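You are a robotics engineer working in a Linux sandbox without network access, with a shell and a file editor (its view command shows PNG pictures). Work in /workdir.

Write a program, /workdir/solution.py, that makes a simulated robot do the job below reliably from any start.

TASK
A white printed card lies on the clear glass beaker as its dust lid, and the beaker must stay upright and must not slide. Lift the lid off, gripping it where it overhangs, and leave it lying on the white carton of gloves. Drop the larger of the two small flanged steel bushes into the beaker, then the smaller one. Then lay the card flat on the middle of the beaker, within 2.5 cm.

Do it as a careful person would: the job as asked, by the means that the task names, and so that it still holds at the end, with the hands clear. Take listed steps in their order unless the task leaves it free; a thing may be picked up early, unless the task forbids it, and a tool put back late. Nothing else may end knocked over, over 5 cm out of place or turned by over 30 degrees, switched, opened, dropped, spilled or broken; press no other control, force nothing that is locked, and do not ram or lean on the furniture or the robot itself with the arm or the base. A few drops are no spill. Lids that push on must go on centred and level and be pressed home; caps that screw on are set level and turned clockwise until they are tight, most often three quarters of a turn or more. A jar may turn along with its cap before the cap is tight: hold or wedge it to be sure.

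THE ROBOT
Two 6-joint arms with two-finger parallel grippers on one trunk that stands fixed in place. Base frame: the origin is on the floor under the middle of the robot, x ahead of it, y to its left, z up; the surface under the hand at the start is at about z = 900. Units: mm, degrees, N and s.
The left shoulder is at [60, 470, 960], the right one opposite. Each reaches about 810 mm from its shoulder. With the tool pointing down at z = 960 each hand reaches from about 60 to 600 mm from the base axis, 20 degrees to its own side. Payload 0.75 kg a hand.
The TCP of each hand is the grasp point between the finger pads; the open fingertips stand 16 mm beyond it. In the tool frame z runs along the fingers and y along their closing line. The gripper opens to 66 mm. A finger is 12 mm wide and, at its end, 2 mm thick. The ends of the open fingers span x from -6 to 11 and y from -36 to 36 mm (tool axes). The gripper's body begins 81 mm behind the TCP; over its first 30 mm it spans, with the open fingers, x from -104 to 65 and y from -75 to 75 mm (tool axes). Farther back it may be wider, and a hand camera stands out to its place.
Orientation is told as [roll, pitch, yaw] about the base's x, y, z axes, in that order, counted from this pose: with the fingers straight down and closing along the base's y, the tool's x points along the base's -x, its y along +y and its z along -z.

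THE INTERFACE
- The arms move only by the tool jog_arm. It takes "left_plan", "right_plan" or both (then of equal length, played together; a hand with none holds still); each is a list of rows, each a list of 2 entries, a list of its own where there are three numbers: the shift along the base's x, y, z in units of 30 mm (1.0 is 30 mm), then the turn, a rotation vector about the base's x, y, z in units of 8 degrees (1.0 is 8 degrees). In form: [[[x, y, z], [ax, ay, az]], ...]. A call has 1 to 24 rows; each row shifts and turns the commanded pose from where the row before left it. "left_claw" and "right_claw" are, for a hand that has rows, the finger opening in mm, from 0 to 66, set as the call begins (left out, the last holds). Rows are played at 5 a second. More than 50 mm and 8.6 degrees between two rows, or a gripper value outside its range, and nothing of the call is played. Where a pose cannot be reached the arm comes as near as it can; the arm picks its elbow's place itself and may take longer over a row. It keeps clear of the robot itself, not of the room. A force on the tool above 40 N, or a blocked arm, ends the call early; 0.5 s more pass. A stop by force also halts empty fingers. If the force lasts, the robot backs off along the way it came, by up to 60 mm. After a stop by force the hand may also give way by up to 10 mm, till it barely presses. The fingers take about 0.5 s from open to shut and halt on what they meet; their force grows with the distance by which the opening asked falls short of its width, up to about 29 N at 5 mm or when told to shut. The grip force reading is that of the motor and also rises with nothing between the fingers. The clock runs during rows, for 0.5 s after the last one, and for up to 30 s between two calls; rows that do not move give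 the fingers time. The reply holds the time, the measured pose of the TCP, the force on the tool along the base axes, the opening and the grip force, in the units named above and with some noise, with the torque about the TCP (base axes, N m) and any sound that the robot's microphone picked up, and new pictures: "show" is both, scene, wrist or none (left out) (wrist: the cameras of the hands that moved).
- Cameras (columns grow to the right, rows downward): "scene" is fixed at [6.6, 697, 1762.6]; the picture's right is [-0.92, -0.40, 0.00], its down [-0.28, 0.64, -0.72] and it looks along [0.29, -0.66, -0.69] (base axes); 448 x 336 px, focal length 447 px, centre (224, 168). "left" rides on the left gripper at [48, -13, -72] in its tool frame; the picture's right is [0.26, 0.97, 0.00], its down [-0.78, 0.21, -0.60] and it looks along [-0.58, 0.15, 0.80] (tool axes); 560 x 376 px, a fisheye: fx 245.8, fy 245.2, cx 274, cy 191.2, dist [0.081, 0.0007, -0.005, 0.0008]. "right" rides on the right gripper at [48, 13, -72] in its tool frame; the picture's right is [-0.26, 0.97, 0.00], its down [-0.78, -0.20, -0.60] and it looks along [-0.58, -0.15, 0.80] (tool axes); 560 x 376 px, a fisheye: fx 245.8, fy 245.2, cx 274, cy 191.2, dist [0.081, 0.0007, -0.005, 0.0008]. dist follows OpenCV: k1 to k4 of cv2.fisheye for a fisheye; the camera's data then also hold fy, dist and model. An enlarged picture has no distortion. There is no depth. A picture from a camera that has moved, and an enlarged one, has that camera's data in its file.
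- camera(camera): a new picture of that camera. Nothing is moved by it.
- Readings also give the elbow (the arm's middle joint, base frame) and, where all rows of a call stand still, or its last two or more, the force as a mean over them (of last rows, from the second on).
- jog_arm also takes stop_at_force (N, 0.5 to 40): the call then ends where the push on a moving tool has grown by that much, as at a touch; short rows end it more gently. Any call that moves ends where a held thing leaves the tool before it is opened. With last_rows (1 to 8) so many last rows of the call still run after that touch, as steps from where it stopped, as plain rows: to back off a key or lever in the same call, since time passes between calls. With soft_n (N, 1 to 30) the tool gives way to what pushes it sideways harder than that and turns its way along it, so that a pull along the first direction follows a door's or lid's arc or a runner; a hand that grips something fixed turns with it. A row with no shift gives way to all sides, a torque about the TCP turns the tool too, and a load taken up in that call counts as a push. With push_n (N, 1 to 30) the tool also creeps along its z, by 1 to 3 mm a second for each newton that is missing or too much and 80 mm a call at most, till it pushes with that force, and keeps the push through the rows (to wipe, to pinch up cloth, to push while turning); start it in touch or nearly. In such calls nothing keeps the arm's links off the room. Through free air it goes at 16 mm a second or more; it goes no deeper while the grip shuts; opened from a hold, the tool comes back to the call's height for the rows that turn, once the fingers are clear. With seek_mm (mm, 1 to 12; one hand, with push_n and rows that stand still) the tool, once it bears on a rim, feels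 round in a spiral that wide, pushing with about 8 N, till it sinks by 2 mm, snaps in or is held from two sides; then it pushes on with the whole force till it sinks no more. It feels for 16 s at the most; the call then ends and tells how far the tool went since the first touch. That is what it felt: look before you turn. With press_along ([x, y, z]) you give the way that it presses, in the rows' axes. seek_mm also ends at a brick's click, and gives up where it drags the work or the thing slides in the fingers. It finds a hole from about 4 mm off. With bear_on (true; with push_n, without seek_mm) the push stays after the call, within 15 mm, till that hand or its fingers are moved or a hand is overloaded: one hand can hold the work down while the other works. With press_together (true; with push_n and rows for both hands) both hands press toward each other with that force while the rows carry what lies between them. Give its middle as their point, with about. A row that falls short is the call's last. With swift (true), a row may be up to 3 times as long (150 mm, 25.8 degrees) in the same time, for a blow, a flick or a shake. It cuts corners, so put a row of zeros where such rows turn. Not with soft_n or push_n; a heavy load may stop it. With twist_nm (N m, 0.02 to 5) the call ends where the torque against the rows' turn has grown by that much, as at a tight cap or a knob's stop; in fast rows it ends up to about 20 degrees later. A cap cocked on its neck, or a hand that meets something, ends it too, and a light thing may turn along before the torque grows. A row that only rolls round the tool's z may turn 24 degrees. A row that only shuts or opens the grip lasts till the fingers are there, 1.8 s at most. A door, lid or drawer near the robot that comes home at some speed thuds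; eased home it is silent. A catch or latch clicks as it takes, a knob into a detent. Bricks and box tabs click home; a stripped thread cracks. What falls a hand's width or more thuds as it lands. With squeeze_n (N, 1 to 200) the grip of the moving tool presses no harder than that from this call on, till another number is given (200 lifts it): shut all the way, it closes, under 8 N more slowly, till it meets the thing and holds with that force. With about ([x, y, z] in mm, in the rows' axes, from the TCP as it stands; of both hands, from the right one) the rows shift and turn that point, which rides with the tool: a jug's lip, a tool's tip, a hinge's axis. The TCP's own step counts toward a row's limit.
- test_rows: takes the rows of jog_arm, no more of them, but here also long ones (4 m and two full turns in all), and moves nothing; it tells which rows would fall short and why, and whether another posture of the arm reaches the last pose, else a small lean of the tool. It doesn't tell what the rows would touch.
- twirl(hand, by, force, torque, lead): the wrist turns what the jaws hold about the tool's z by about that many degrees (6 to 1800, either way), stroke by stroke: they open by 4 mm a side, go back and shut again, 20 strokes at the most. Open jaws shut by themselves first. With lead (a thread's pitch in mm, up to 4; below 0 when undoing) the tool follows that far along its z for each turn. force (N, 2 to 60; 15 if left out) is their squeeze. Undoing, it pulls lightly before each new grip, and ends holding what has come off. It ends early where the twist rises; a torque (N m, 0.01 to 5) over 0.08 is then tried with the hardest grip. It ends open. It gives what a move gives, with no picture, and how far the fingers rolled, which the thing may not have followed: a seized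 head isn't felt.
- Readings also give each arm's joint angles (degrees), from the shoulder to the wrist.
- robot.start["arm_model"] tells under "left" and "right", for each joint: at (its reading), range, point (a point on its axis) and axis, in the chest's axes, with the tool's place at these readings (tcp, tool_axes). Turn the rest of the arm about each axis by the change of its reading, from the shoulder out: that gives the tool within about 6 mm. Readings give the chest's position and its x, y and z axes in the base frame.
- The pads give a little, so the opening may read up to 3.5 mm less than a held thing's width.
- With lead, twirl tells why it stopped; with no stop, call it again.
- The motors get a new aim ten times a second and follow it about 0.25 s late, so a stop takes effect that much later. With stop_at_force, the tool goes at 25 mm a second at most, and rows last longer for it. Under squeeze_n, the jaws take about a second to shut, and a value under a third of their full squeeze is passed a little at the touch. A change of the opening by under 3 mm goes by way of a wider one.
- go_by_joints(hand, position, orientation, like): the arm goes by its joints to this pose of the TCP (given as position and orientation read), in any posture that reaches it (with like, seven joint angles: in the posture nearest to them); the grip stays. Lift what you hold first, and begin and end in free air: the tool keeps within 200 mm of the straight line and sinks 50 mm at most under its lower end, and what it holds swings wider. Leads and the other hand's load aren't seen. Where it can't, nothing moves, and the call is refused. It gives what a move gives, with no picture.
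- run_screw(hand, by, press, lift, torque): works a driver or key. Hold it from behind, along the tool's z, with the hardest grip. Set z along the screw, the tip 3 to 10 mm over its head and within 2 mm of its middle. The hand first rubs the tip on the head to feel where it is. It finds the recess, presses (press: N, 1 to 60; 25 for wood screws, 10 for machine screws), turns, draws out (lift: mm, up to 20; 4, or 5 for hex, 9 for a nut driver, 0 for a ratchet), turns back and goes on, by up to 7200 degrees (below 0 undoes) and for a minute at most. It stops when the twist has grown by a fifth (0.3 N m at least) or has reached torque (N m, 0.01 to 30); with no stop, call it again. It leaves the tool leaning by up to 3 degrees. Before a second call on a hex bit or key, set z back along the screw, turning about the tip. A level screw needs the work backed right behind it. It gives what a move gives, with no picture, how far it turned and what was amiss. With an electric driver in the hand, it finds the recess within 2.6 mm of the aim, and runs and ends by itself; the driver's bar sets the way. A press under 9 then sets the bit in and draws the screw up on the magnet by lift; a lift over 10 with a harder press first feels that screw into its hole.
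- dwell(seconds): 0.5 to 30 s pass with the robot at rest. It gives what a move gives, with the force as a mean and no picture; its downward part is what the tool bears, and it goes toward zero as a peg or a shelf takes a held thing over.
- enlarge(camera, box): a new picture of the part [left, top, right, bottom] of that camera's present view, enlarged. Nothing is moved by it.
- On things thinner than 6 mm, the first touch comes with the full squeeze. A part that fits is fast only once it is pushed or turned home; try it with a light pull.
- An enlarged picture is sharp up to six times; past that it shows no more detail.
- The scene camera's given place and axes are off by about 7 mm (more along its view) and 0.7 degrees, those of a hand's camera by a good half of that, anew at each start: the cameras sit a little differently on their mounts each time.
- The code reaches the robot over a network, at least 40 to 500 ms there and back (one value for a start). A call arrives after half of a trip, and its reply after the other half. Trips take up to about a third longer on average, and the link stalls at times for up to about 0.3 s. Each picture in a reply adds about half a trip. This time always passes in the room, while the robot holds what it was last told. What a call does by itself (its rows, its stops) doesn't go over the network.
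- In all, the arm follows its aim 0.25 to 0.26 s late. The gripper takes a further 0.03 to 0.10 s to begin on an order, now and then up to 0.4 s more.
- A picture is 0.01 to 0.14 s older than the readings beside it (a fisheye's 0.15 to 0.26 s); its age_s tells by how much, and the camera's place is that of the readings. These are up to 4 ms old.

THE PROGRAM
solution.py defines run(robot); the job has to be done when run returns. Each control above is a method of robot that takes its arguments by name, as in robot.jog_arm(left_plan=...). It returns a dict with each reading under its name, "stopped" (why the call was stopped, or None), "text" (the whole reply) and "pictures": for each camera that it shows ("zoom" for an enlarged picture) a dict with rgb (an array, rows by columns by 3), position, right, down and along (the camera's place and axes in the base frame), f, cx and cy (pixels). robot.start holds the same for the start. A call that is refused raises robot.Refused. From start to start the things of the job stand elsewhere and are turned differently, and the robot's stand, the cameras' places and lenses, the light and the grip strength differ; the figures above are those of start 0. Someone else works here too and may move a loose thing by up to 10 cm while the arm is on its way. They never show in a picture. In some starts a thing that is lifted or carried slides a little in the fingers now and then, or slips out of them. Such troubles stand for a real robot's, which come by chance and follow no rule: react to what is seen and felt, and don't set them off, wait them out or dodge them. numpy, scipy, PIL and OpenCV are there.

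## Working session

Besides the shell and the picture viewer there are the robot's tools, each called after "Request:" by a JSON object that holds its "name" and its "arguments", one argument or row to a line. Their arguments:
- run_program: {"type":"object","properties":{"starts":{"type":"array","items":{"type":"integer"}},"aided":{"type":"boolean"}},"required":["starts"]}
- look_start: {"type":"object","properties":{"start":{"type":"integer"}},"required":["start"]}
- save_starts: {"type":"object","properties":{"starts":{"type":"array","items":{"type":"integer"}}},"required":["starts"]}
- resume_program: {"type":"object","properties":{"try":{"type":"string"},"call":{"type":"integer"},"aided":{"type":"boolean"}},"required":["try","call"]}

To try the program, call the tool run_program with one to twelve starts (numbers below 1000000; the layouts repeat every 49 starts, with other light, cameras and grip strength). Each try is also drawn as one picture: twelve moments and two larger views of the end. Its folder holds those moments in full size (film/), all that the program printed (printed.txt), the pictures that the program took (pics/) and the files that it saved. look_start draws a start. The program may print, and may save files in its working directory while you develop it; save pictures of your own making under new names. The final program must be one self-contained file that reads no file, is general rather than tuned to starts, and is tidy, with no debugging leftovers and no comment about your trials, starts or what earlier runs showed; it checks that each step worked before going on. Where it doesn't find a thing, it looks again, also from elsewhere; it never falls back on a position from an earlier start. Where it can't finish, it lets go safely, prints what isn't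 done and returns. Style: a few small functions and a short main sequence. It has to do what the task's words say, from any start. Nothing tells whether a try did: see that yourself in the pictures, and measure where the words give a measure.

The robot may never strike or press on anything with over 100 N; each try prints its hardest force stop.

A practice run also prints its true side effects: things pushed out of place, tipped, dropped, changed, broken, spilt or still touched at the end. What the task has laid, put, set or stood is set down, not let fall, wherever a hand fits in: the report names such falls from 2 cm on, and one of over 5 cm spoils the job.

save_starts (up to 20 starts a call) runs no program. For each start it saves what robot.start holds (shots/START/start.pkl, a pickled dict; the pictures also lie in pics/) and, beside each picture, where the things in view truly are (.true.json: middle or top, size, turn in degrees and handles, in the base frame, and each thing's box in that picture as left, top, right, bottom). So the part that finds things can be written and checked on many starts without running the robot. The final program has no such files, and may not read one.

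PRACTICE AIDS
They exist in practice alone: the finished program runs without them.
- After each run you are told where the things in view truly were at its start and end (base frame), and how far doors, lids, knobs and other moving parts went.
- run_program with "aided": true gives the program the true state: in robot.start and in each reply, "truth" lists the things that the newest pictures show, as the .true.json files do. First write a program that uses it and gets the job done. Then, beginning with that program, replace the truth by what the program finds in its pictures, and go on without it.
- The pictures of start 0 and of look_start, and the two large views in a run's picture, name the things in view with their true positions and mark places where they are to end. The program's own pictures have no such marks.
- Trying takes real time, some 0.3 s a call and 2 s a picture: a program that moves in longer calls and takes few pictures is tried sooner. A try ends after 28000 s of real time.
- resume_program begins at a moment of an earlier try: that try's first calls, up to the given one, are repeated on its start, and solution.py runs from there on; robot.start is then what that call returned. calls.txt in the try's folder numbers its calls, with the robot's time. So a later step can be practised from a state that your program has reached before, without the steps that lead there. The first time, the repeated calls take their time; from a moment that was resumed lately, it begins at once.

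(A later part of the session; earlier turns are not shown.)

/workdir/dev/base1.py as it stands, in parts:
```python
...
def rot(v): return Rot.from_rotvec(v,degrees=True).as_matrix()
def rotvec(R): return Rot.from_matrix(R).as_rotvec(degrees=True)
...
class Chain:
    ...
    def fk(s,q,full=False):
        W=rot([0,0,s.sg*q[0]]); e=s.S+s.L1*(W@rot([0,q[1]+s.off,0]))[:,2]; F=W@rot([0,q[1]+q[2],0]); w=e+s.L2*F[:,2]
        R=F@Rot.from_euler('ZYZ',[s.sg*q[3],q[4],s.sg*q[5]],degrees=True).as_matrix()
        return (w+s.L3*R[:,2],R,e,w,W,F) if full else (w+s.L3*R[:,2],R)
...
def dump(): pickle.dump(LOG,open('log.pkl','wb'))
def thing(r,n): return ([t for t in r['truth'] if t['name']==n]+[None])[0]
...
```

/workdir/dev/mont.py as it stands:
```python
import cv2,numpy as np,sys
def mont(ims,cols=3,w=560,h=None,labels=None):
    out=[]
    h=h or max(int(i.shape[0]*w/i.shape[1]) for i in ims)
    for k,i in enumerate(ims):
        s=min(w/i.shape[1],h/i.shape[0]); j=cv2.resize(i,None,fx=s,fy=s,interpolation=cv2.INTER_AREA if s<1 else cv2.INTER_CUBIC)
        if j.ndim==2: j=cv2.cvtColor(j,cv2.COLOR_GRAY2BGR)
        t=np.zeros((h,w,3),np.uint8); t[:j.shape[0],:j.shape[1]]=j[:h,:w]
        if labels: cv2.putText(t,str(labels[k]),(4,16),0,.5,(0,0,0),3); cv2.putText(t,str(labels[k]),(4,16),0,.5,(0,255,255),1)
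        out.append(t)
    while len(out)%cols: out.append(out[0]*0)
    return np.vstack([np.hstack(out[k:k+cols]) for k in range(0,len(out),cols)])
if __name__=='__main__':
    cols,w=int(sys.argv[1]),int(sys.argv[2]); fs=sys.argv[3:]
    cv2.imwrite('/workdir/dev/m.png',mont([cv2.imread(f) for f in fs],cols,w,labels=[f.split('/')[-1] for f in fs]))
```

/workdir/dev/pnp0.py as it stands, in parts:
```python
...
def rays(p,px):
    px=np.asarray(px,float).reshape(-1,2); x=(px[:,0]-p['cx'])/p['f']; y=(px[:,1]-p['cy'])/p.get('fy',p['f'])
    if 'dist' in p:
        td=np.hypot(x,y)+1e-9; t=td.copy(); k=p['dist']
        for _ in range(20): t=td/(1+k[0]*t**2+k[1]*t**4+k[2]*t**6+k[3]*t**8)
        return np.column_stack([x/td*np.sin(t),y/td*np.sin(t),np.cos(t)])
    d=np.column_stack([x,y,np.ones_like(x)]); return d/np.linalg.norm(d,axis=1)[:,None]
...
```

Request:
{"name": "run_program", "arguments": {
  "starts": [0,3,9,15],
  "aided": true
}}

```text
start 0: the program ran to its end; ended at 289 s after 197 calls; force stops 0; side effects: none; picture: runs/004_start0/film.png
truly, at the start (base frame, mm): batch card middle [490.0, -25.0, 996.0], turned 92.0 degrees; box of nitrile gloves middle [404.0, -339.0, 933.0], turned 161.0 degrees; large flanged bush middle [284.0, -19.0, 911.0], turned -169.0 degrees; lab beaker middle [488.0, -25.0, 947.0], turned 3.0 degrees; small flanged bush middle [275.0, 35.0, 910.0], turned 1.0 degrees; bench brush middle [400.0, 610.0, 917.0], turned 175.0 degrees; green pass bin middle [328.0, 300.0, 927.0], turned 90.0 degrees; green circuit board middle [584.0, -195.0, 910.0], turned 94.0 degrees; ink pad middle [603.0, 405.0, 908.0], turned -90.0 degrees; green circuit board middle [584.0, -121.0, 910.0], turned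 86.0 degrees; cleaning sponge middle [570.0, 610.0, 916.0]; green circuit board middle [584.0, -269.0, 910.0], turned 93.0 degrees; blue board tray middle [613.0, -195.0, 904.0], turned 90.0 degrees; small silver module middle [583.0, -368.0, 918.0], turned 93.0 degrees; shims drawer middle [392.0, -265.0, 763.0], slid to 0.0 (shut 0.0, open 340.0); green circuit board middle [642.0, -195.0, 910.0], turned 91.0 degrees
truly, at the end (base frame, mm): batch card middle [490.0, -25.0, 996.0], turned 92.0 degrees; box of nitrile gloves middle [404.0, -339.0, 933.0], turned 161.0 degrees; large flanged bush middle [284.0, -19.0, 911.0], turned -169.0 degrees; lab beaker middle [488.0, -25.0, 947.0], turned 3.0 degrees; small flanged bush middle [275.0, 35.0, 910.0], turned 1.0 degrees; bench brush middle [400.0, 610.0, 917.0], turned 175.0 degrees; green pass bin middle [328.0, 300.0, 927.0], turned 90.0 degrees; small silver module middle [583.0, -478.0, 918.0], turned 89.0 degrees; small silver module middle [583.0, -423.0, 918.0], turned 91.0 degrees; small silver module middle [583.0, -533.0, 918.0], turned 87.0 degrees; ink pad middle [603.0, 405.0, 908.0], turned -90.0 degrees; cleaning sponge middle [570.0, 610.0, 916.0]; small silver module middle [583.0, -368.0, 918.0], turned 93.0 degrees; black module tray middle [613.0, -450.0, 906.0], turned 90.0 degrees; small silver module middle [643.0, -478.0, 918.0], turned 90.0 degrees; small silver module middle [643.0, -423.0, 918.0], turned 92.0 degrees
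truly, parts that move: shims drawer slides from 0 (shut) to 340 (open) mm: 0 at the start, 0 to 0 on the way, 0 at the end; marking press lever turns from 0 (shut) to 80 (open) degrees: -0 at the start, -0 to -0 on the way, -0 at the end; press ram slides from -1 (shut) to 52 (open) mm: -0 at the start, -0 to -0 on the way, -0 at the end; tools drawer slides from 0 (shut) to 340 (open) mm: 0 at the start, 0 to 0 on the way, 0 at the end; height gauge slide slides from 0 (shut) to 80 (open) mm: 80 at the start, 80 to 80 on the way, 80 at the end; bench scale tare button slides from 0 (shut) to 2 (open) mm: -0 at the start, -0 to -0 on the way, -0 at the end
5  2.    1.8   0.15 -0.45 -0.05]
left t 172.3 q [  39.71   32.35   35.58 -165.2   -72.43   -0.64] err [ 0.19  0.05  1.52  0.2   0.73 -0.26] None
    g [ 0.04  1.35  1.12 -0.    0.23 -0.26] b [0.05 1.4  0.8  0.2  0.4  0.1 ]
refused it found no way there; nothing moved
left t 185.3 q [ 69.91  15.75  77.48 136.93 -47.23 -33.65] err [-0.01  2.55 -0.08 -0.13 -0.27  0.35] None
    g [-0.21  1.35  0.32  0.62  0.08 -0.4 ] b [ 0.    1.2   0.5   0.45  0.25 -0.25]
left t 194.4 q [40.66 15.34 64.23 28.47 71.46 43.61] err [ 0.14  0.86  0.67  0.03 -0.06 -0.01] None
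    g [ 0.14  1.51 -0.03 -0.42  0.29  0.24] b [ 0.2   1.55  1.2   0.25 -0.05  0.05]
left t 202.7 q [ 46.35  -0.68  84.4  -11.05  57.6  -72.79] err [-0.25  2.08 -0.1   0.35  0.4   0.09] None
    g [-0.05  0.93  0.7   0.1  -0.   -0.21] b [ 0.    1.05  0.5   0.55  0.4  -0.2 ]
left t 210.6 q [  30.19   35.68   36.08   25.28   80.24 -131.78] err [ 0.21 -0.08  1.62 -0.58 -0.64  0.08] None
    g [ 0.01  1.67  0.42 -0.38  0.11 -0.17] b [0.1  1.25 0.4  0.2  0.35 0.35]
left t 220.0 q [45.32 17.84 64.12 20.84 64.49 56.13] err [-0.22  2.56 -0.02 -0.04  0.21 -0.53] None
    g [ 0.08  1.01  0.93 -0.14 -0.04 -0.03] b [0.2  1.15 0.55 0.   0.15 0.1 ]
left t 228.1 q [ 47.19  -1.53  90.32  -4.22  55.85 -37.74] err [-0.09  2.03 -0.12  0.02  0.35  0.24] None
    g [-0.09  1.03  0.38  0.02  0.25 -0.21] b [ 0.    1.    0.6   0.5   0.3  -0.05]
left t 236.1 q [ 80.91   7.5   91.16 -57.66  78.36   2.8 ] err [-0.21  0.2   0.04  0.56 -0.16 -0.2 ] None
    g [-0.06  1.3   0.14  0.41 -0.01 -0.35] b [ 0.05  0.9   0.1   0.35  0.35 -0.05]
left t 244.1 q [56.21  7.66 67.43  4.15 64.2  83.87] err [ 0.09  0.54  0.77 -0.15  0.7  -0.27] None
    g [-0.06  0.99  0.72 -0.05 -0.   -0.12] b [0.05 0.95 0.25 0.1  0.4  0.15]
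left t 251.9 q [31.55 19.91 59.59 41.02 82.71 23.07] err [ 0.25  0.19  0.81 -0.72 -0.11  0.23] None
    g [-0.1   1.19  0.86 -0.17 -0.06 -0.17] b [0.15 1.   0.25 0.25 0.35 0.2 ]
left t 260.4 q [ 73.77  28.75  49.18 -39.38  70.11 143.81] err [-0.07  0.35  0.92  0.38  0.39  0.09] None
    g [ 0.13  1.5   0.62  0.23 -0.11  0.14] b [0.3  1.05 0.1  0.15 0.6  0.35]
left t 269.2 q [ 71.48  17.71  71.26 -45.76  79.36 -11.56] err [ 0.22  2.39 -0.16  0.36  0.04  0.06] None
    g [ 0.12  1.39  0.24  0.11  0.29 -0.09] b [0.1  1.1  0.5  0.25 0.25 0.15]
left t 278.3 q [  39.1    -0.46   86.27 -164.98  -36.37    2.48] err [ 0.1   2.16  0.03  0.18  0.17 -0.08] None
    g [-0.05  1.06  0.43 -0.12 -0.18 -0.03] b [ 0.25  1.    0.5  -0.2   0.25  0.55]

start 3: the program ran to its end; ended at 250 s after 196 calls; force stops 0; side effects: none; picture: runs/004_start3/film.png
truly, at the start (base frame, mm): batch card middle [531.0, 50.0, 996.0], turned 180.0 degrees; box of nitrile gloves middle [425.0, -252.0, 933.0], turned -87.0 degrees; large flanged bush middle [454.0, 11.0, 911.0], turned 180.0 degrees; lab beaker middle [531.0, 48.0, 947.0], turned 90.0 degrees; small flanged bush middle [336.0, 235.0, 910.0], turned 158.0 degrees; small silver module middle [636.0, -383.0, 918.0], turned 87.0 degrees; green pass bin middle [381.0, 450.0, 927.0], turned 90.0 degrees; small silver module middle [636.0, -328.0, 918.0], turned 89.0 degrees
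truly, at the end (base frame, mm): batch card middle [531.0, 50.0, 996.0], turned 180.0 degrees; box of nitrile gloves middle [425.0, -252.0, 933.0], turned -87.0 degrees; large flanged bush middle [454.0, 11.0, 911.0], turned 180.0 degrees; lab beaker middle [531.0, 48.0, 947.0], turned 90.0 degrees; small flanged bush middle [336.0, 235.0, 910.0], turned 158.0 degrees; green pass bin middle [381.0, 450.0, 927.0], turned 90.0 degrees; small silver module middle [636.0, -383.0, 918.0], turned 87.0 degrees; ink pad middle [656.0, 555.0, 908.0], turned -90.0 degrees; red reject bin middle [616.0, 280.0, 927.0], turned 90.0 degrees; small silver module middle [636.0, -328.0, 918.0], turned 89.0 degrees; small silver module middle [636.0, -273.0, 918.0], turned 91.0 degrees; small silver module middle [696.0, -383.0, 918.0], turned 88.0 degrees
truly, parts that move: shims drawer slides from 0 (shut) to 340 (open) mm: 0 at the start, 0 to 0 on the way, 0 at the end; marking press lever turns from 0 (shut) to 80 (open) degrees: -0 at the start, -0 to -0 on the way, -0 at the end; press ram slides from -1 (shut) to 52 (open) mm: -0 at the start, -0 to -0 on the way, -0 at the end; tools drawer slides from 0 (shut) to 340 (open) mm: 0 at the start, 0 to 0 on the way, 0 at the end; gauge plunger slides from 0 (shut) to 20 (open) mm: -0 at the start, -0 to -0 on the way, -0 at the end
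-0.71] None
    g [ 0.07  0.65  2.25  0.19 -0.7   0.19] b [0.05 1.3  0.6  0.25 0.05 0.2 ]
left t 151.1 q [ 65.45  12.96  78.17 -46.22  78.77  -9.07] err [-0.15  2.44 -0.37  0.52  0.53 -0.13] None
    g [ 0.05  1.29  0.33  0.07  0.03 -0.03] b [0.1  1.15 0.6  0.25 0.2  0.2 ]
left t 159.5 q [  31.07   -5.1    91.6  -163.71  -35.9     0.97] err [ 0.03  1.9   0.1   0.41  0.2  -0.37] None
    g [-0.07  0.95  0.45  0.16 -0.25 -0.27] b [ 0.2   1.05  0.75 -0.05  0.45  0.4 ]
left t 167.0 q [  17.46    3.8    82.6  -154.28  -67.46   87.91] err [ 0.14  0.1   0.9  -0.32  0.26 -0.41] None
    g [ 0.09  1.25  0.25 -0.37 -0.19  0.14] b [0.15 1.05 0.65 0.15 0.45 0.15]
left t 173.6 q [  20.38    2.53   82.99 -153.38  -73.87  125.84] err [-0.18  1.47  0.41 -0.22 -0.13 -0.54] None
    g [-0.03  1.12  0.56 -0.22  0.07 -0.19] b [0.15 0.95 0.45 0.1  0.2  0.15]
left t 182.9 q [ 41.59  20.19  57.32  -4.03  81.72 -34.03] err [-0.09  0.41  0.58 -0.07 -0.02 -0.07] None
    g [-0.04  1.61 -0.02  0.13  0.38 -0.12] b [0.15 1.2  0.5  0.2  0.3  0.15]
left t 190.6 q [  11.99    9.4    86.09   47.31   54.78 -156.97] err [ 0.21  2.2  -0.09 -0.81  0.12  0.47] None
    g [ 0.11  1.15  0.46 -0.41 -0.03  0.07] b [0.2  0.95 0.45 0.   0.15 0.2 ]
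left t 198.3 q [ 18.27  14.32  73.46  39.78  81.83 -32.  ] err [-0.07  0.18  0.94 -0.18 -0.33 -0.3 ] None
    g [-0.02  1.43  0.24 -0.08  0.22 -0.1 ] b [0.15 0.95 0.3  0.3  0.25 0.2 ]
left t 206.0 q [  50.6    19.64   58.72  -29.52   68.31 -116.15] err [-0.1   0.26  0.98  0.32  0.19  0.25] None
    g [ 0.05  1.51  0.43 -0.03 -0.06  0.15] b [0.15 1.15 0.45 0.05 0.15 0.3 ]
left t 213.6 q [33.51 15.74 54.1  16.92 93.14  2.2 ] err [ 0.09  2.26  0.8  -0.32 -0.24 -0.5 ] None
    g [-0.06  1.36  0.25 -0.17  0.16 -0.2 ] b [0.15 1.   0.25 0.15 0.4  0.2 ]
left t 221.2 q [ 66.27  20.1   68.26 -60.11  78.09 -78.58] err [-0.07  0.6  -0.46  0.51  0.61  0.18] None
    g [-0.02  1.35  0.39  0.26  0.16 -0.02] b [0.15 1.15 0.35 0.15 0.35 0.1 ]
left t 227.8 q [ 72.92  34.9   42.04 -66.41  99.97 -79.86] err [-0.12 -0.2   1.76  0.71 -0.67  0.26] None
    g [0.03 1.4  0.71 0.36 0.03 0.06] b [0.15 1.3  0.85 0.15 0.1  0.3 ]
left t 235.6 q [ 65.58  22.03  49.68 -23.45  92.88  54.49] err [ 0.12  2.27  0.22  0.05  0.02 -0.29] None
    g [ 0.07  1.72 -0.23  0.15  0.42  0.06] b [0.05 1.15 0.35 0.4  0.3  0.15]
left t 243.0 q [22.58 18.13 61.08 41.2  86.96 19.27] err [ 0.12  2.47 -0.18 -0.5   0.34  0.13] None
    g [ 0.02  1.47 -0.03 -0.4   0.34  0.23] b [0.2  1.1  0.45 0.2  0.1  0.3 ]

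start 9: the program ran to its end; ended at 273 s after 196 calls; force stops 0; side effects: none; picture: runs/004_start9/film.png
truly, at the start (base frame, mm): batch card middle [446.0, -50.0, 996.0], turned 180.0 degrees; box of nitrile gloves middle [311.0, -259.0, 933.0], turned 178.0 degrees; large flanged bush middle [320.0, -107.0, 911.0], turned 138.0 degrees; lab beaker middle [446.0, -52.0, 947.0], turned 90.0 degrees; small flanged bush middle [375.0, 48.0, 910.0], turned 98.0 degrees; green pass bin middle [296.0, 350.0, 927.0], turned 90.0 degrees; bench brush middle [400.0, 660.0, 917.0], turned 175.0 degrees; ink pad middle [571.0, 455.0, 908.0], turned -90.0 degrees; green circuit board middle [552.0, -145.0, 910.0], turned 94.0 degrees; green circuit board middle [552.0, -219.0, 910.0], turned 93.0 degrees; green circuit board middle [552.0, -71.0, 910.0], turned 86.0 degrees; cleaning sponge middle [570.0, 660.0, 916.0]; blue board tray middle [581.0, -145.0, 904.0], turned 90.0 degrees; small silver module middle [551.0, -318.0, 918.0], turned 93.0 degrees; shims drawer middle [392.0, -215.0, 763.0], slid to 0.0 (shut 0.0, open 340.0); green circuit board middle [610.0, -145.0, 910.0], turned 91.0 degrees
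truly, at the end (base frame, mm): batch card middle [446.0, -50.0, 996.0], turned 180.0 degrees; box of nitrile gloves middle [311.0, -259.0, 933.0], turned 178.0 degrees; large flanged bush middle [320.0, -107.0, 911.0], turned 138.0 degrees; lab beaker middle [446.0, -52.0, 947.0], turned 90.0 degrees; small flanged bush middle [375.0, 48.0, 910.0], turned 98.0 degrees; green pass bin middle [296.0, 350.0, 927.0], turned 90.0 degrees; bench brush middle [400.0, 660.0, 917.0], turned 175.0 degrees; small silver module middle [551.0, -483.0, 918.0], turned 87.0 degrees; small silver module middle [551.0, -428.0, 918.0], turned 89.0 degrees; ink pad middle [571.0, 455.0, 908.0], turned -90.0 degrees; small silver module middle [551.0, -373.0, 918.0], turned 91.0 degrees; small silver module middle [551.0, -318.0, 918.0], turned 93.0 degrees; black module tray middle [581.0, -400.0, 906.0], turned 90.0 degrees; small silver module middle [611.0, -483.0, 918.0], turned 88.0 degrees; small silver module middle [611.0, -428.0, 918.0], turned 90.0 degrees; small silver module middle [611.0, -373.0, 918.0], turned 92.0 degrees
truly, parts that move: shims drawer slides from 0 (shut) to 340 (open) mm: 0 at the start, 0 to 0 on the way, 0 at the end; press ram slides from -1 (shut) to 52 (open) mm: -0 at the start, -0 to -0 on the way, -0 at the end; tools drawer slides from 0 (shut) to 340 (open) mm: 0 at the start, 0 to 0 on the way, 0 at the end; marking press lever turns from 0 (shut) to 80 (open) degrees: -0 at the start, -0 to -0 on the way, -0 at the end; gauge plunger slides from 0 (shut) to 20 (open) mm: -0 at the start, -0 to -0 on the way, -0 at the end
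[ 0.11  1.71 -0.03 -0.18  0.43  0.25] b [0.2  1.4  0.75 0.15 0.05 0.05]
left t 163.1 q [46.92 36.51 29.57 22.34 93.75 45.15] err [ 0.18  0.09  1.13 -0.44 -0.25 -0.45] None
    g [-0.02  1.34  0.83 -0.14 -0.4  -0.15] b [ 0.1   1.75  1.4   0.2  -0.45 -0.1 ]
left t 172.4 q [  47.49   23.18   34.4     0.52   79.49 -160.64] err [-0.09  2.12  0.9   0.18 -0.39  0.14] None
    g [ 0.11  1.37  0.6  -0.02  0.16  0.09] b [ 0.2   2.15  2.    0.1  -0.55  0.15]
left t 179.9 q [  40.59   32.65   34.4    10.77   86.04 -110.87] err [ 0.21  0.15  0.9  -0.37 -0.34 -0.33] None
    g [ 0.16  1.8  -0.2  -0.17  0.51  0.07] b [ 0.25  1.55  1.    0.2  -0.15  0.2 ]
left t 190.4 q [  43.95   29.24   40.96 -164.9   -70.28   -1.41] err [ 0.15  0.46  0.54  0.3   0.48 -0.19] None
    g [ 0.15  1.86 -0.61 -0.1  -0.72  0.26] b [0.2  1.3  0.35 0.2  0.2  0.05]
left t 200.2 q [ 67.12  12.31  74.11 -14.16  59.62  69.2 ] err [-0.12  2.39  0.09 -0.24 -0.12 -0.1 ] None
    g [ 0.18  1.69 -0.71  0.16  0.88 -0.15] b [0.1  1.2  0.5  0.2  0.3  0.05]
left t 208.0 q [ 74.69  14.2   79.72 -43.76  46.99 147.38] err [-0.19  0.3   0.08  0.46  0.01 -0.18] None
    g [-0.04  1.55  0.23  0.26  0.06 -0.18] b [ 0.45  1.35  0.75 -0.2   0.15  0.6 ]
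left t 216.2 q [44.89 13.5  66.88 28.69 70.82 43.05] err [ 0.21  1.3   0.62 -0.39 -0.02  0.25] None
    g [-0.19  1.3   0.27 -0.24  0.43 -0.25] b [0.4  1.   0.05 0.05 0.35 0.5 ]
left t 224.5 q [ 50.68  -2.27  86.25 -11.04  57.33 -72.79] err [-0.18  2.07 -0.05  0.14  0.37  0.39] None
    g [-0.08  0.92  0.7  -0.06  0.02 -0.11] b [0.2  0.95 0.15 0.   0.55 0.2 ]
left t 232.1 q [  34.28   32.68   41.36   25.6    78.31 -133.04] err [ 0.22  0.32  0.74 -0.7  -0.01  0.44] None
    g [ 0.07  1.22  1.14 -0.1  -0.41 -0.21] b [-0.05  1.2   0.    0.4   0.6   0.05]
left t 241.4 q [49.64 15.98 66.89 21.03 63.68 55.69] err [-0.14  2.62 -0.09  0.07  0.42 -0.19] None
    g [-0.19  1.47  0.11  0.02  0.42  0.01] b [0.05 0.85 0.1  0.15 0.4  0.1 ]
left t 249.3 q [ 51.54  -3.08  92.11  -4.2   55.61 -37.77] err [-0.04  2.08 -0.11 -0.2   0.39  0.47] None
    g [-0.14  1.23 -0.01  0.1   0.19 -0.38] b [ 0.3   0.75  0.4   0.   -0.1   0.35]
left t 257.1 q [ 85.94   6.21  92.86 -57.7   78.68   3.5 ] err [-0.24  0.19  0.14  0.7  -0.28 -0.4 ] None
    g [0.16 1.49 0.09 0.25 0.32 0.15] b [0.2  0.8  0.15 0.15 0.2  0.05]
left t 265.1 q [60.75  5.91 69.74  4.06 63.63 83.99] err [ 0.15  1.29  0.76 -0.06  0.37 -0.29] None
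    g [-0.05  1.44 -0.19  0.14  0.47 -0.24] b [ 0.    1.15  0.45  0.3   0.2  -0.05]

start 15: the program ran to its end; ended at 276 s after 196 calls; force stops 0; side effects: none; picture: runs/004_start15/film.png
truly, at the start (base frame, mm): batch card middle [437.0, -50.0, 996.0], turned 180.0 degrees; box of nitrile gloves middle [366.0, -292.0, 933.0], turned 17.0 degrees; large flanged bush middle [260.0, -13.0, 911.0], turned 5.0 degrees; lab beaker middle [437.0, -52.0, 947.0], turned 90.0 degrees; small flanged bush middle [303.0, -7.0, 910.0], turned 71.0 degrees; green pass bin middle [287.0, 350.0, 927.0], turned 90.0 degrees; bench brush middle [400.0, 660.0, 917.0], turned 175.0 degrees; green circuit board middle [543.0, -219.0, 910.0], turned 93.0 degrees; green circuit board middle [543.0, -145.0, 910.0], turned 94.0 degrees; ink pad middle [562.0, 455.0, 908.0], turned -90.0 degrees; small silver module middle [542.0, -318.0, 918.0], turned 93.0 degrees; green circuit board middle [543.0, -71.0, 910.0], turned 86.0 degrees; blue board tray middle [572.0, -145.0, 904.0], turned 90.0 degrees; small silver module middle [542.0, -373.0, 918.0], turned 91.0 degrees; green circuit board middle [601.0, -145.0, 910.0], turned 91.0 degrees; green circuit board middle [601.0, -71.0, 910.0], turned 92.0 degrees
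truly, at the end (base frame, mm): batch card middle [437.0, -50.0, 996.0], turned 180.0 degrees; box of nitrile gloves middle [366.0, -292.0, 933.0], turned 17.0 degrees; large flanged bush middle [260.0, -13.0, 911.0], turned 5.0 degrees; lab beaker middle [437.0, -52.0, 947.0], turned 90.0 degrees; small flanged bush middle [303.0, -7.0, 910.0], turned 71.0 degrees; green pass bin middle [287.0, 350.0, 927.0], turned 90.0 degrees; bench brush middle [400.0, 660.0, 917.0], turned 175.0 degrees; small silver module middle [542.0, -483.0, 918.0], turned 87.0 degrees; ink pad middle [562.0, 455.0, 908.0], turned -90.0 degrees; small silver module middle [542.0, -428.0, 918.0], turned 89.0 degrees; small silver module middle [542.0, -373.0, 918.0], turned 91.0 degrees; small silver module middle [542.0, -318.0, 918.0], turned 93.0 degrees; black module tray middle [572.0, -400.0, 906.0], turned 90.0 degrees; small silver module middle [602.0, -483.0, 918.0], turned 88.0 degrees; small silver module middle [602.0, -428.0, 918.0], turned 90.0 degrees; small silver module middle [602.0, -373.0, 918.0], turned 92.0 degrees
truly, parts that move: bench scale tare button slides from 0 (shut) to 2 (open) mm: -0 at the start, -0 to -0 on the way, -0 at the end; marking press lever turns from 0 (shut) to 80 (open) degrees: -0 at the start, -0 to -0 on the way, -0 at the end; tools drawer slides from 0 (shut) to 340 (open) mm: 0 at the start, 0 to 0 on the way, 0 at the end
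-0.34] None
    g [ 0.    1.63  0.08 -0.1   0.42  0.01] b [0.2  1.1  0.1  0.15 0.55 0.25]
left t 163.3 q [47.49 33.96 34.14 22.33 91.9  44.32] err [ 0.11 -0.06  1.46 -0.23 -0.4  -0.72] None
    g [ 0.11  1.54  0.31 -0.18  0.25  0.08] b [ 0.1   0.9  -0.25  0.25  0.65  0.2 ]
left t 172.7 q [  48.06   21.2    37.66    0.57   78.2  -160.72] err [-0.06  2.3   0.44 -0.07  0.1   0.32] None
    g [-0.01  1.5   0.04 -0.22  0.25 -0.03] b [ 0.15  1.2   0.4   0.05 -0.05  0.25]
left t 180.3 q [  41.09   30.56   38.05   10.86   84.54 -111.29] err [ 0.21  0.34  0.35 -0.46 -0.14 -0.31] None
    g [-0.04  1.34  0.75 -0.16 -0.04 -0.16] b [0.15 1.2  0.3  0.1  0.2  0.35]
left t 190.9 q [  44.49   27.47   43.93 -164.71  -69.14   -1.84] err [ 0.11  0.53  0.37  0.31  0.04 -0.56] None
    g [-0.04  1.78 -0.08  0.06 -0.31 -0.21] b [0.15 1.35 0.45 0.25 0.35 0.05]
left t 200.6 q [ 67.94  11.24  75.6  -14.33  59.25  69.51] err [-0.34  2.46 -0.1   0.23 -0.25 -0.61] None
    g [ 0.01  1.16  0.7   0.18 -0.05 -0.01] b [0.15 1.   0.4  0.05 0.1  0.2 ]
left t 208.3 q [ 75.6   13.22  81.12 -44.18  46.87 148.04] err [-0.2   0.08  0.08  0.68  0.23 -0.54] None
    g [0.05 1.38 0.38 0.13 0.18 0.06] b [0.05 1.2  0.5  0.45 0.15 0.  ]
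left t 216.5 q [45.43 12.35 68.51 28.82 70.45 42.7 ] err [ 0.17  1.75  0.79 -0.42 -0.05  0.5 ] None
    g [-0.03  1.2   0.54 -0.12  0.1   0.05] b [0.2  1.05 0.25 0.1  0.45 0.35]
left t 224.7 q [ 51.28  -3.28  87.41 -11.03  57.17 -72.81] err [-0.28  2.08 -0.01  0.33  0.43  0.21] None
    g [-0.13  1.03  0.44  0.23  0.18 -0.34] b [0.25 0.95 0.35 0.1  0.45 0.35]
left t 232.4 q [  34.73   30.97   44.29   25.8    77.3  -133.76] err [ 0.17  0.43  0.51 -0.4   0.    0.26] None
    g [-0.08  1.58  0.31 -0.2   0.2  -0.19] b [0.15 1.05 0.1  0.1  0.5  0.25]
left t 242.4 q [ 77.59  35.95  28.35 148.51 -84.59 -46.96] err [-0.09  0.65  0.15 -0.11 -0.21 -0.24] None
    g [ 0.11  1.65  0.5   0.09 -0.16  0.11] b [0.2  1.5  0.55 0.1  0.55 0.25]
left t 251.9 q [50.24 14.81 68.59 21.16 63.2  55.43] err [ 0.16  2.49  0.11  0.14 -0.2  -0.23] None
    g [ 0.01  1.49  0.06 -0.11  0.35  0.02] b [0.15 1.2  0.55 0.05 0.15 0.05]
left t 260.1 q [ 52.16  -4.08  93.24  -4.19  55.47 -37.79] err [-0.16  2.08 -0.14  0.19  0.63  0.09] None
    g [-0.11  1.03  0.51  0.24 -0.02 -0.31] b [ 0.25  0.95  0.25 -0.05  0.45  0.4 ]
left t 267.8 q [ 87.01   5.38  93.94 -57.71  78.9    3.94] err [-0.21  0.12  0.36  0.51 -0.3  -0.34] None
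    g [-0.06  1.12  0.36  0.41  0.05 -0.19] b [0.25 1.1  0.6  0.1  0.15 0.55]
```

```bash
cd /workdir; cat > dev/t2.py <<'E'
import sys; sys.path.insert(0,'dev')
from base1 import *
L=pickle.load(open('runs/004_start9/log.pkl','rb'))
for tag,r,k in L[1:14]:
    print(k['side'][0],k['qc'][1:3].round(),' | '.join(str(e[[0,1,2,4]]) for e in k['es']))
E
python3 dev/t2.py; grep -v '^ \|^left t \|^right t ' runs/004_start9/printed.txt | tail -12;  grep '^right t ' runs/004_start9/printed.txt | head -13 | sed 's/.*err//'; grep -h refused runs/004*/printed.txt
```

```text
r [ 7. 56.] [ 0.18  0.06  1.21 -0.11] | [ 0.08  2.76 -0.79  0.09] | [-0.02  1.76  0.21 -0.31] | [ 0.38 -0.04  1.41 -0.21]
r [-15. 107.] [-0.05  0.07  1.25 -0.12] | [-0.35  1.57  0.35 -0.42] | [-0.25  1.67  0.15 -0.52] | [ 0.25 -0.03  1.05  0.28]
r [14. 61.] [0.07 0.61 0.26 0.71] | [-0.13  3.41 -1.34  0.21] | [-0.13  2.91 -0.84  0.11] | [0.07 0.21 0.66 0.51]
r [-3. 97.] [ 0.24 -0.09  0.53  0.85] | [ 0.34  1.81 -0.07  0.45] | [ 0.04  1.71 -0.37  0.25] | [-0.16 -0.69  1.23  0.35]
r [20. 53.] [0.17 0.61 0.4  0.58] | [-0.03  2.11  1.3  -0.82] | [ 0.07  2.11  0.9  -0.82] | [0.27 0.41 0.4  0.68]
r [28. 41.] [ 0.1  -0.11  1.22 -0.14] | [-0.2   3.39 -1.78  0.66] | [-0.3   2.69 -0.48  0.16] | [0.1  0.29 0.62 0.36]
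r [ 1. 75.] [0.51 0.49 0.08 0.71] | [ 0.11  1.79  0.38 -0.59] | [ 0.11  1.69  0.58 -0.89] | [0.01 0.29 0.58 0.51]
r [ -2. 100.] [ 0.09 -0.3   1.23  0.27] | [-0.61  1.7   0.23 -0.83] | [-0.11  1.8  -0.37  0.07] | [ 0.49 -0.1   1.03  0.47]
r [ 2. 88.] [0.16 0.15 0.47 0.55] | [0.36 1.75 0.07 0.35] | [ 0.26  2.05 -0.43  0.45] | [ 0.26 -0.05  0.97  0.55]
r [-19. 116.] [ 0.33 -0.13  1.15  0.04] | [-0.17  1.37  0.25 -0.46] | [-0.47  1.47  0.05  0.14] | [-0.07  0.07  0.65  0.64]
r [13. 66.] [0.46 0.21 0.75 0.82] | [0.06 2.11 0.35 0.02] | [-0.04  2.11  0.25 -0.28] | [ 0.36 -0.39  1.75 -0.08]
r [ 2. 77.] [0.51 0.28 0.55 0.63] | [ 0.11  2.08 -0.05 -0.37] | [ 0.21  1.78  0.05 -0.57] | [0.51 0.78 0.25 0.23]
r [-6. 88.] [-0.12 -0.03  0.82  0.58] | [-0.22  2.07 -0.28  0.08] | [-0.62  2.47 -0.78 -0.02] | [ 0.28 -0.03  1.22  0.28]
left_joint angles: [40.1, 33.1, 0.0, 35.0, 23.5, 100.9, -13.6]
left_elbow: [223.8, 331.9, 1179.1]
right_position: [350.2, -470.5, 1179.4]
right_orientation: [-0.1, -11.7, -0.1]
right_wrist_force: [8.6, -0.8, 4.0]
right_ft_torque: [0.05, -0.35, 0.07]
right_opening: 66.0
right_gripper_force: 0.0
right_joint angles: [0.1, -16.7, 0.0, 85.1, -0.2, 99.9, 0.1]
right_elbow: [31.0, -470.1, 1263.9]
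chest position: [-0.0, -0.0, 960.1]
chest axes: [[1.0, -0.0001, 0.0], [0.0001, 1.0, 0.0], [0.0, 0.0, 1.0]]
 [-0.42  0.06  0.91  0.18 -0.11 -0.11] None
 [-0.15  1.77 -0.15  0.06  0.38  0.04] None
 [ 0.17  0.11  1.06  0.15 -0.19  0.32] None
 [-0.16  2.01 -0.17  0.27  0.05 -0.24] None
 [ 0.27  0.31  0.8  -0.59 -0.02 -0.23] None
 [-0.2   0.59  0.42  0.14  0.16  0.11] None
 [-0.09  2.19 -0.22 -0.25  0.31 -0.5 ] None
 [-0.31  2.   -0.07  0.71  0.07 -0.02] None
 [ 0.16  0.05  0.87  0.17 -0.15 -0.59] None
 [ 0.23  1.77 -0.15 -0.48  0.24 -0.06] None
 [-0.24  0.11  0.95  0.32 -0.18  0.27] None
 [ 0.21  2.18 -0.15 -0.54 -0.27  0.21] None
 [-0.22  1.87  0.22 -0.01  0.08  0.3 ] None
refused it found no way there; nothing moved
```

```bash
cd /workdir; cat > dev/t3.py <<'E'
import sys; sys.path.insert(0,'dev')
from base1 import *
from pnp0 import rays
from scipy.optimize import least_squares
from scipy.ndimage import map_coordinates
from mont import mont
np.set_printoptions(suppress=True,precision=2,linewidth=200)
def quad(p):
    im=cv2.GaussianBlur(p['rgb'].astype(np.float32),(0,0),1); g=im.min(2); best=None
    for th in range(130,250,8):
        cs,_=cv2.findContours(cv2.morphologyEx((g>th).astype(np.uint8),cv2.MORPH_CLOSE,np.ones((3,3))),cv2.RETR_EXTERNAL,cv2.CHAIN_APPROX_NONE)
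        for c in cs:
            if cv2.contourArea(c)<8000: continue
            a=cv2.approxPolyDP(c,6,True)
            if len(a)==4 and a.min()>2 and a.max()<557:
                a=a[:,0].astype(float); pts=[];sc=0
                for i in range(4):
                    A,B=a[i],a[(i+1)%4]; t=(B-A)/np.linalg.norm(B-A); n=np.array([-t[1],t[0]]); n*=np.sign(n@(A-a.mean(0)))
                    s=np.arange(-7,7.1,.25); P=A+np.linspace(.1,.9,20)[:,None]*(B-A); Q=P[:,None]+s[None,:,None]*n
                    v=-np.gradient(map_coordinates(g,[Q[...,1],Q[...,0]],order=3),axis=1); pts.append(P+s[v.argmax(1)][:,None]*n); sc+=np.median(v.max(1))
                if best is None or sc>best[0]: best=(sc,np.array(pts),a)
    return best
out={}
for run in sys.argv[1:]:
    L=pickle.load(open(run+'/log.pkl','rb')); t=thing(L[0][1],'batch card'); rows=[]
    for tag,r,k in L[1:]:
        p=r['pictures']['zoom']; b=quad(p)
        if b is None: continue
        R=np.column_stack([p['right'],p['down'],p['along']]); c0=np.array(t['centre'])+[0,0,1]; D=rays(p,b[1]+.5); Y=rot([0,0,t['yaw']])
        def plane(x):
            d=D@(rot(x[3:])@R).T; o=p['position']+x[:3]; return (o+d*((997-o[2])/d[:,2])[:,None]-c0)@Y
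        P=plane(np.zeros(6)).reshape(4,20,3); m=(P.mean(1)-P.mean((0,1)))[:,:2]/[63.5,38]; ax=abs(m).argmax(1); sg=np.sign(m[range(4),ax])
        def res(x):
            P=plane(x).reshape(4,20,3); return np.concatenate([P[i,:,ax[i]]*sg[i]-[63.5,38][ax[i]] for i in range(4)])
        x=least_squares(res,np.zeros(6)).x; x=least_squares(res,x,loss='cauchy',f_scale=.2).x
        if np.median(abs(res(x)))<.2 and abs(x[3:]).max()<12:
            pc=p['position']+x[:3]; tcp=pc+rot(x[3:])@(k['p']-p['position'])
            rows.append(dict(k,x=x,cam=p['position'],camR=R)); 
            if run==sys.argv[1] or run==sys.argv[2]: print(k['side'][0],k['q'].round(),'tcp err',(tcp-k['p']).round(1),'rot',x[3:].round(1),'in tool',(k['R'].T@x[3:]).round(1))
    out[run]=(L[0][1],rows); print(run,len(rows))
pickle.dump(out,open('dev/cal.pkl','wb'))
E
python3 dev/t3.py runs/004_start{0,3,9,15}
```

```text
r [ 49.  21.  36.  -0. 111.   1.] tcp err [-4.1  4.1  3.2] rot [1.7 0.9 1.8] in tool [-2.1 -0.6 -1.4]
r [ 63.  -6.  99. -21.  57.  36.] tcp err [-4.6  3.1  1.2] rot [0.8 1.3 0.4] in tool [-1.4  0.7  0.5]
r [ 80.   5.  88. -38.  72.  72.] tcp err [-4.7  3.3 -1.2] rot [-0.3  2.   0.4] in tool [-0.5  2.  -0.2]
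r [48. 12. 62.  6. 84. 31.] tcp err [-2.4  3.9  5.4] rot [1.9 0.7 1. ] in tool [-2.2  0.3 -0.4]
r [  74.    6.   91.  -70.   60. -115.] tcp err [-0.6 -7.8 -5.2] rot [-0.8  2.  -0.4] in tool [ 0.3 -2.1 -0.1]
r [ 65.  12.  76. -38.  78. -18.] tcp err [-7.   0.7 -5. ] rot [0.3 2.2 0.6] in tool [-2.2 -0.6 -0.3]
r [ 35. -10. 108.  55.  28.  99.] tcp err [ 4.9 -9.3  4.6] rot [ 1.2 -0.2 -1.3] in tool [-1.3  0.8  0.9]
r [ 62.  25.  48. -14.  86.  76.] tcp err [-0.7  3.2  3.2] rot [1.  1.4 1.2] in tool [-0.8  1.8 -0.5]
r [ 25.  12.  66.  30.  92. -23.] tcp err [-3.2  2.   8.9] rot [ 2.7 -0.3  0.4] in tool [-1.7 -2.1 -0.7]
r [ 35.   3.  78.   3.  66. -95.] tcp err [-6.1 -1.8  1.9] rot [1.6 0.4 0.7] in tool [ 0.7 -1.6  0.2]
r [ 64.  28.  46. -24.  98.  20.] tcp err [-3.8  4.6 -0.9] rot [0.8 1.9 1.3] in tool [-2.2  0.6 -1. ]
r [ 72. -17. 126. 102. -24.  -4.] tcp err [ 3.2 -6.9  1.3] rot [-0.6  0.9 -1.8] in tool [ 1.  -1.6  0.9]
r [ 35.  21.  54.  10.  86. -70.] tcp err [-5.7 -0.9  4.7] rot [2.  0.5 1. ] in tool [-0.1 -2.2 -0.4]
l [  43.   28.   28.    1.   83. -160.] tcp err [ 0.4 -5.9 -2. ] rot [ 0.7  0.1 -0.1] in tool [ 0.5 -0.5  0.4]
l [  37.   36.   29.   11.   89. -110.] tcp err [ 3.9 -5.2 -1.6] rot [ 0.6  0.3 -0.4] in tool [ 0.7 -0.2  0.4]
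l [  40.   32.   38. -165.  -72.   -1.] tcp err [-0.8 -6.4 -1.8] rot [ 0.9 -0.2 -0.2] in tool [ 0.5 -0.5  0.6]
l [  30.   36.   37.   25.   81. -132.] tcp err [ 2.  -6.1 -1.4] rot [ 0.8  0.3 -0.6] in tool [ 0.9 -0.4  0.4]
l [46. 18. 66. 21. 65. 56.] tcp err [-0.9  0.7 -6.1] rot [ 0.6 -0.6 -0.2] in tool [-0.4 -0.4  0.6]
l [ 81.   8.  91. -57.  79.   2.] tcp err [ 4.7 -0.1  2.7] rot [-0.2 -0.7 -1.1] in tool [-0.7 -1.1  0.4]
l [56.  8. 68.  4. 65. 84.] tcp err [-1.2  0.4 -5.3] rot [ 0.6 -0.7 -0. ] in tool [-0.2 -0.7  0.6]
l [ 74.  29.  50. -39.  71. 144.] tcp err [-2.5 -1.5 -4.9] rot [ 0.5 -1.   0. ] in tool [ 0.7 -0.6  0.6]
l [ 72.  18.  72. -45.  80. -12.] tcp err [ 4.6 -0.2  1.7] rot [-0.1 -0.6 -0.9] in tool [-0.6 -0.7  0.5]
l [  39.   -0.   87. -165.  -36.    3.] tcp err [ 0.4 -6.6 -0. ] rot [ 0.9  0.1 -0.5] in tool [ 0.1 -0.7  0.7]
runs/004_start0 23
r [ 61.   9.  80. -18.  59.  31.] tcp err [-3.5  1.7 -0.4] rot [-3.4 -3.6  4.8] in tool [ 1.1 -1.  -6.7]
r [ 76.  19.  68. -35.  73.  63.] tcp err [-6.6  2.  -1.1] rot [-3.8 -2.4  4.8] in tool [ 0.2 -1.2 -6.5]
r [ 39.  22.  51.   2.  74. -93.] tcp err [1.1 3.1 4.3] rot [-3.1 -4.2  4.1] in tool [ 1.1  2.  -6.3]
r [ 21.  23.  61.  44.  88. -32.] tcp err [ 0.2 -1.9 -5.1] rot [-1.  -5.3  3.1] in tool [ 2.4  0.4 -5.8]
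r [ 58.  20.  63. -29.  71. -40.] tcp err [-1.4  4.4  4.4] rot [-4.  -3.3  4.6] in tool [ 2.5  0.7 -6.5]
r [52. 20. 51.  9. 72. 77.] tcp err [-6.8  2.2 -2.1] rot [-1.8 -4.3  4.4] in tool [-0.1 -0.9 -6.4]
r [ 58.  25.  60. -12.  51. 107.] tcp err [-9.4  4.6 -1. ] rot [-3.  -3.9  4.7] in tool [-0.7 -0.1 -6.8]
r [ 53.  23.  61. -21.  64. -54.] tcp err [-0.8  4.1  4.7] rot [-3.8 -3.9  4.5] in tool [ 2.3  1.1 -6.6]
r [54. 13. 68.  1. 64. 44.] tcp err [-5.1  1.7 -2.7] rot [-2.4 -3.9  4.7] in tool [ 0.7 -1.  -6.5]
r [23. 17. 70. 55. 80. 12.] tcp err [-4.4 -0.  -5.6] rot [-1.1 -5.6  2.5] in tool [ 2.  -1.  -5.8]
r [ 42.   8.  75.  -5.  58. -82.] tcp err [0.6 4.  5.6] rot [-3.4 -4.6  4.1] in tool [ 1.8  1.5 -6.6]
r [ 67.  27.  55. -41.  83. -21.] tcp err [-2.4  4.2  4. ] rot [-4.4 -2.2  4.6] in tool [ 2.5 -0.  -6.2]
r [ 60.  30.  46. -12.  73.  67.] tcp err [-6.9  1.6 -1.9] rot [-2.9 -3.1  4.9] in tool [ 0.2 -1.1 -6.4]
l [  51.   30.   45.  -30.   80. -111.] tcp err [ 1.2 -0.8 -8.1] rot [1.7 0.4 1.3] in tool [2.1 0.4 0.1]
l [ 66.  13.  79. -46.  79.  -9.] tcp err [ 8.9 -1.  -2.2] rot [1.2 0.1 1.2] in tool [-0.1  1.7 -0. ]
l [  18.    4.   84. -154.  -67.   88.] tcp err [11.2 -9.3 -0.5] rot [ 0.6 -1.1  0.6] in tool [-1.   0.9  0.2]
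l [  20.    3.   84. -154.  -74.  126.] tcp err [13.5 -9.2 -2. ] rot [ 0.2 -1.1  0.6] in tool [-1.3 -0.2  0.1]
l [ 18.  15.  74.  40.  82. -32.] tcp err [ 2.2 -6.1 -6.1] rot [ 1.1  1.5 -1.4] in tool [0.7 2.2 0. ]
l [  51.   20.   60.  -30.   68. -116.] tcp err [ 1.8 -0.8 -9.2] rot [1.7 0.3 1.2] in tool [2.1 0.2 0.2]
l [34. 16. 55. 17. 94.  2.] tcp err [ 4.8 -1.7 -7.9] rot [ 1.3  1.2 -0.3] in tool [-0.3  1.8 -0.1]
l [ 73.  35.  44. -66. 100. -80.] tcp err [ 5.2  1.3 -5.5] rot [ 0.6 -0.3  1.9] in tool [ 1.7  1.1 -0.4]
l [ 66.  23.  50. -23.  94.  55.] tcp err [ 8.9  4.4 -3.8] rot [1.  0.3 0.6] in tool [-1.2  0.5 -0.1]
l [23. 18. 62. 41. 87. 20.] tcp err [ 3.3 -3.1 -9.3] rot [ 1.   1.1 -1. ] in tool [-0.9  1.6 -0.1]
runs/004_start3 23
runs/004_start9 21
runs/004_start15 23
```

```bash
cd /workdir; cat > dev/t4.py <<'E'
import sys; sys.path.insert(0,'dev')
from base1 import *
from scipy.optimize import least_squares
np.set_printoptions(suppress=True,precision=2,linewidth=220)
out=pickle.load(open('dev/cal.pkl','rb'))
def torq(ch,q):
    p,R,e,w,W,F=ch.fk(q,True); g=np.array([0,0,-9.81e-3])
    hand=w+R@np.array([-20,0,105]); M=[(0.8,(ch.S+e)/2+.2*(e-ch.S)),(0.75,e+.55*(w-e)),(.7,hand)]
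    A=[(ch.S,np.array([0,0,1.]),0),(ch.S,W[:,1],0),(e,W[:,1],1),(w,ch.sg*F[:,2],2),(w,(F@rot([0,0,ch.sg*q[3]]))[:,1],2),(w,ch.sg*R[:,2],2)]
    return np.array([sum(np.cross(x-o,m*g)@a for m,x in M[k:]) for o,a,k in A])
for mode in (0,1,2,3):
  print('mode',mode)
  for run,(st,rows) in out.items():
    for side in('right','left'):
        ch=Chain(st,side); rs=[r for r in rows if r['side']==side]; T=[torq(ch,r['q']) for r in rs]; C=np.array(thing(st,'batch card')['centre'])
        def res(x):
            o=[]
            for r,t in zip(rs,T):
                dq=x[:6]+(mode in(1,3))*x[12:18]*t+(mode in(2,3))*x[18:24]*np.tanh(t/.03)
                p0,R0=ch.fk(r['q']); p,R=ch.fk(r['q']+dq)
                cam=p+R@(R0.T@(r['cam']-p0)+x[6:9]); Y=rot([0,0,x[26]])
                o.append(np.r_[C+Y@(cam-C)+[x[24],x[25],0]-r['cam']-r['x'][:3],4*rotvec(Y@R@rot(x[9:12])@R0.T@rot(r['x'][3:]).T)])
            return np.array(o)
        x=least_squares(lambda x:np.r_[res(x).ravel(),x[:6]*.1,x[6:9]*.05,x[9:12]*2,x[12:24]*.5,x[24:]*2],np.zeros(27)).x
        e=res(x); print(run[5:],side[0],len(rs),'rms',e[:,:3].std().round(2),(e[:,3:].std()/4).round(2),'dq',x[:6],'cam',x[6:9],x[13:18] if mode in(1,3) else '',x[21:24] if mode>1 else '')
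E
python3 dev/t4.py
```

```text
mode 0
004_start0 r 13 rms 0.41 0.05 dq [-0.8  -0.23  0.34  2.42 -0.56 -1.7 ] cam [-0.68  3.8  -3.26]  
004_start0 l 10 rms 0.43 0.06 dq [ 0.36  0.24 -0.18 -0.78  0.11  0.23] cam [1.45 4.17 2.78]  
004_start3 r 13 rms 0.94 0.12 dq [ 0.81 -0.07  0.61 -1.45 -1.54 -5.73] cam [ 2.83 -2.76 -2.61]  
004_start3 l 10 rms 0.49 0.08 dq [ 0.13  0.41 -0.62 -0.79  1.61  0.19] cam [-5.64  2.56  6.82]  
004_start9 r 11 rms 0.94 0.12 dq [-1.71  0.17 -0.05  3.88  1.15 -2.07] cam [-3.75 -0.29  2.47]  
004_start9 l 10 rms 0.31 0.09 dq [ 1.15  0.08 -0.15 -2.88 -0.37  0.61] cam [-4.02 -0.25 -1.5 ]  
004_start15 r 11 rms 0.9 0.09 dq [ 1.06  0.89 -1.09 -3.27  1.94  0.07] cam [-3.69  4.62  1.02]  
004_start15 l 12 rms 0.69 0.09 dq [ 0.69  0.08  0.32 -1.15 -1.29  3.51] cam [1.97 1.29 2.93]  
mode 1
004_start0 r 13 rms 0.4 0.05 dq [-0.8  -0.3   0.77  2.42 -0.49 -1.7 ] cam [-0.68  3.78 -3.33] [ 0.01 -0.11  0.02 -0.39 -0.18] 
004_start0 l 10 rms 0.42 0.06 dq [ 0.36  0.45 -0.01 -0.78  0.11  0.23] cam [1.5  4.21 2.74] [-0.03 -0.06 -0.02  0.04 -0.06] 
004_start3 r 13 rms 0.92 0.12 dq [ 0.82 -0.5  -1.04 -1.48 -1.53 -5.67] cam [ 2.86 -2.74 -2.76] [ 0.06  0.47 -0.07 -0.16 -0.93] 
004_start3 l 10 rms 0.45 0.08 dq [ 0.11  0.77 -1.19 -0.74  1.59  0.12] cam [-5.67  2.61  6.99] [-0.04  0.1  -0.05  0.67  1.57] 
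004_start9 r 11 rms 0.92 0.1 dq [-1.7   0.46 -0.15  3.87  1.21 -2.05] cam [-3.59 -0.32  2.19] [-0.04  0.01 -0.35 -0.33  0.09] 
004_start9 l 10 rms 0.28 0.06 dq [ 1.17  0.16  0.22 -2.87 -0.36  0.64] cam [-4.05 -0.23 -1.31] [-0.02 -0.11  0.35  0.   -0.09] 
004_start15 r 11 rms 0.84 0.11 dq [ 1.07  1.17 -2.05 -3.29  2.04  0.12] cam [-3.71  4.63  1.02] [-0.04  0.25 -0.06 -0.22  0.31] 
004_start15 l 12 rms 0.66 0.09 dq [ 0.7   0.24  1.06 -1.17 -1.27  3.52] cam [1.97 1.31 2.89] [-0.03 -0.2   0.12 -0.18 -0.15] 
mode 2
004_start0 r 13 rms 0.41 0.05 dq [-0.81 -0.23  0.35  2.43 -0.39 -1.71] cam [-0.68  3.8  -3.29]  [ 0.   -0.21 -0.02]
004_start0 l 10 rms 0.43 0.06 dq [ 0.36  0.23 -0.17 -0.78  0.11  0.23] cam [1.45 4.17 2.76]  [-0.   -0.01 -0.  ]
004_start3 r 13 rms 0.94 0.12 dq [ 0.81 -0.09  0.64 -1.45 -1.51 -5.72] cam [ 2.85 -2.75 -2.74]  [-0.   -0.06 -0.1 ]
004_start3 l 10 rms 0.46 0.09 dq [ 0.12  0.51 -0.83 -0.75  1.54  0.19] cam [-5.58  2.62  7.12]  [-0.03  0.22  0.18]
004_start9 r 11 rms 0.94 0.11 dq [-1.71  0.19 -0.05  3.87  1.09 -2.08] cam [-3.67 -0.28  2.33]  [-0.08  0.04  0.04]
004_start9 l 10 rms 0.3 0.06 dq [ 1.16  0.06 -0.15 -2.81 -0.35  0.63] cam [-4.08 -0.25 -1.3 ]  [ 0.14  0.   -0.01]
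004_start15 r 11 rms 0.9 0.1 dq [ 1.06  0.86 -1.05 -3.27  1.86  0.06] cam [-3.68  4.62  1.01]  [-0.01  0.07  0.04]
004_start15 l 12 rms 0.68 0.09 dq [ 0.69  0.06  0.35 -1.15 -1.26  3.51] cam [1.88 1.3  2.91]  [ 0.05 -0.07  0.  ]
mode 3
004_start0 r 13 rms 0.4 0.05 dq [-0.81 -0.28  0.82  2.42 -0.42 -1.7 ] cam [-0.68  3.78 -3.34] [ 0.01 -0.13  0.01 -0.25  0.05] [ 0.   -0.12 -0.02]
004_start0 l 10 rms 0.42 0.06 dq [ 0.36  0.41  0.03 -0.78  0.12  0.22] cam [1.51 4.2  2.73] [-0.03 -0.06 -0.06  0.22 -0.08] [ 0.01 -0.08  0.  ]
004_start3 r 13 rms 0.91 0.12 dq [ 0.82 -0.46 -0.92 -1.49 -1.46 -5.67] cam [ 2.84 -2.76 -2.78] [ 0.06  0.45 -0.21 -0.2  -0.08] [ 0.06 -0.06 -0.1 ]
004_start3 l 10 rms 0.42 0.09 dq [ 0.11  0.76 -1.7  -0.72  1.57  0.14] cam [-5.69  2.67  7.14] [-0.04  0.25  0.29  0.57 -0.11] [-0.14  0.1   0.21]
004_start9 r 11 rms 0.92 0.1 dq [-1.7   0.44 -0.11  3.87  1.16 -2.06] cam [-3.6  -0.33  2.21] [-0.04  0.   -0.43 -0.31 -0.34] [0.03 0.04 0.05]
004_start9 l 10 rms 0.29 0.06 dq [ 1.17  0.17  0.19 -2.85 -0.36  0.64] cam [-4.05 -0.24 -1.31] [-0.02 -0.1   0.22 -0.07 -0.21] [0.06 0.03 0.01]
004_start15 r 11 rms 0.84 0.12 dq [ 1.08  1.12 -1.97 -3.29  1.96  0.11] cam [-3.71  4.63  1.04] [-0.04  0.25 -0.06 -0.22 -0.05] [0.   0.08 0.04]
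004_start15 l 12 rms 0.65 0.09 dq [ 0.69  0.22  1.09 -1.17 -1.26  3.52] cam [1.97 1.32 2.88] [-0.03 -0.22  0.17 -0.08 -0.5 ] [-0.02 -0.04  0.04]
```

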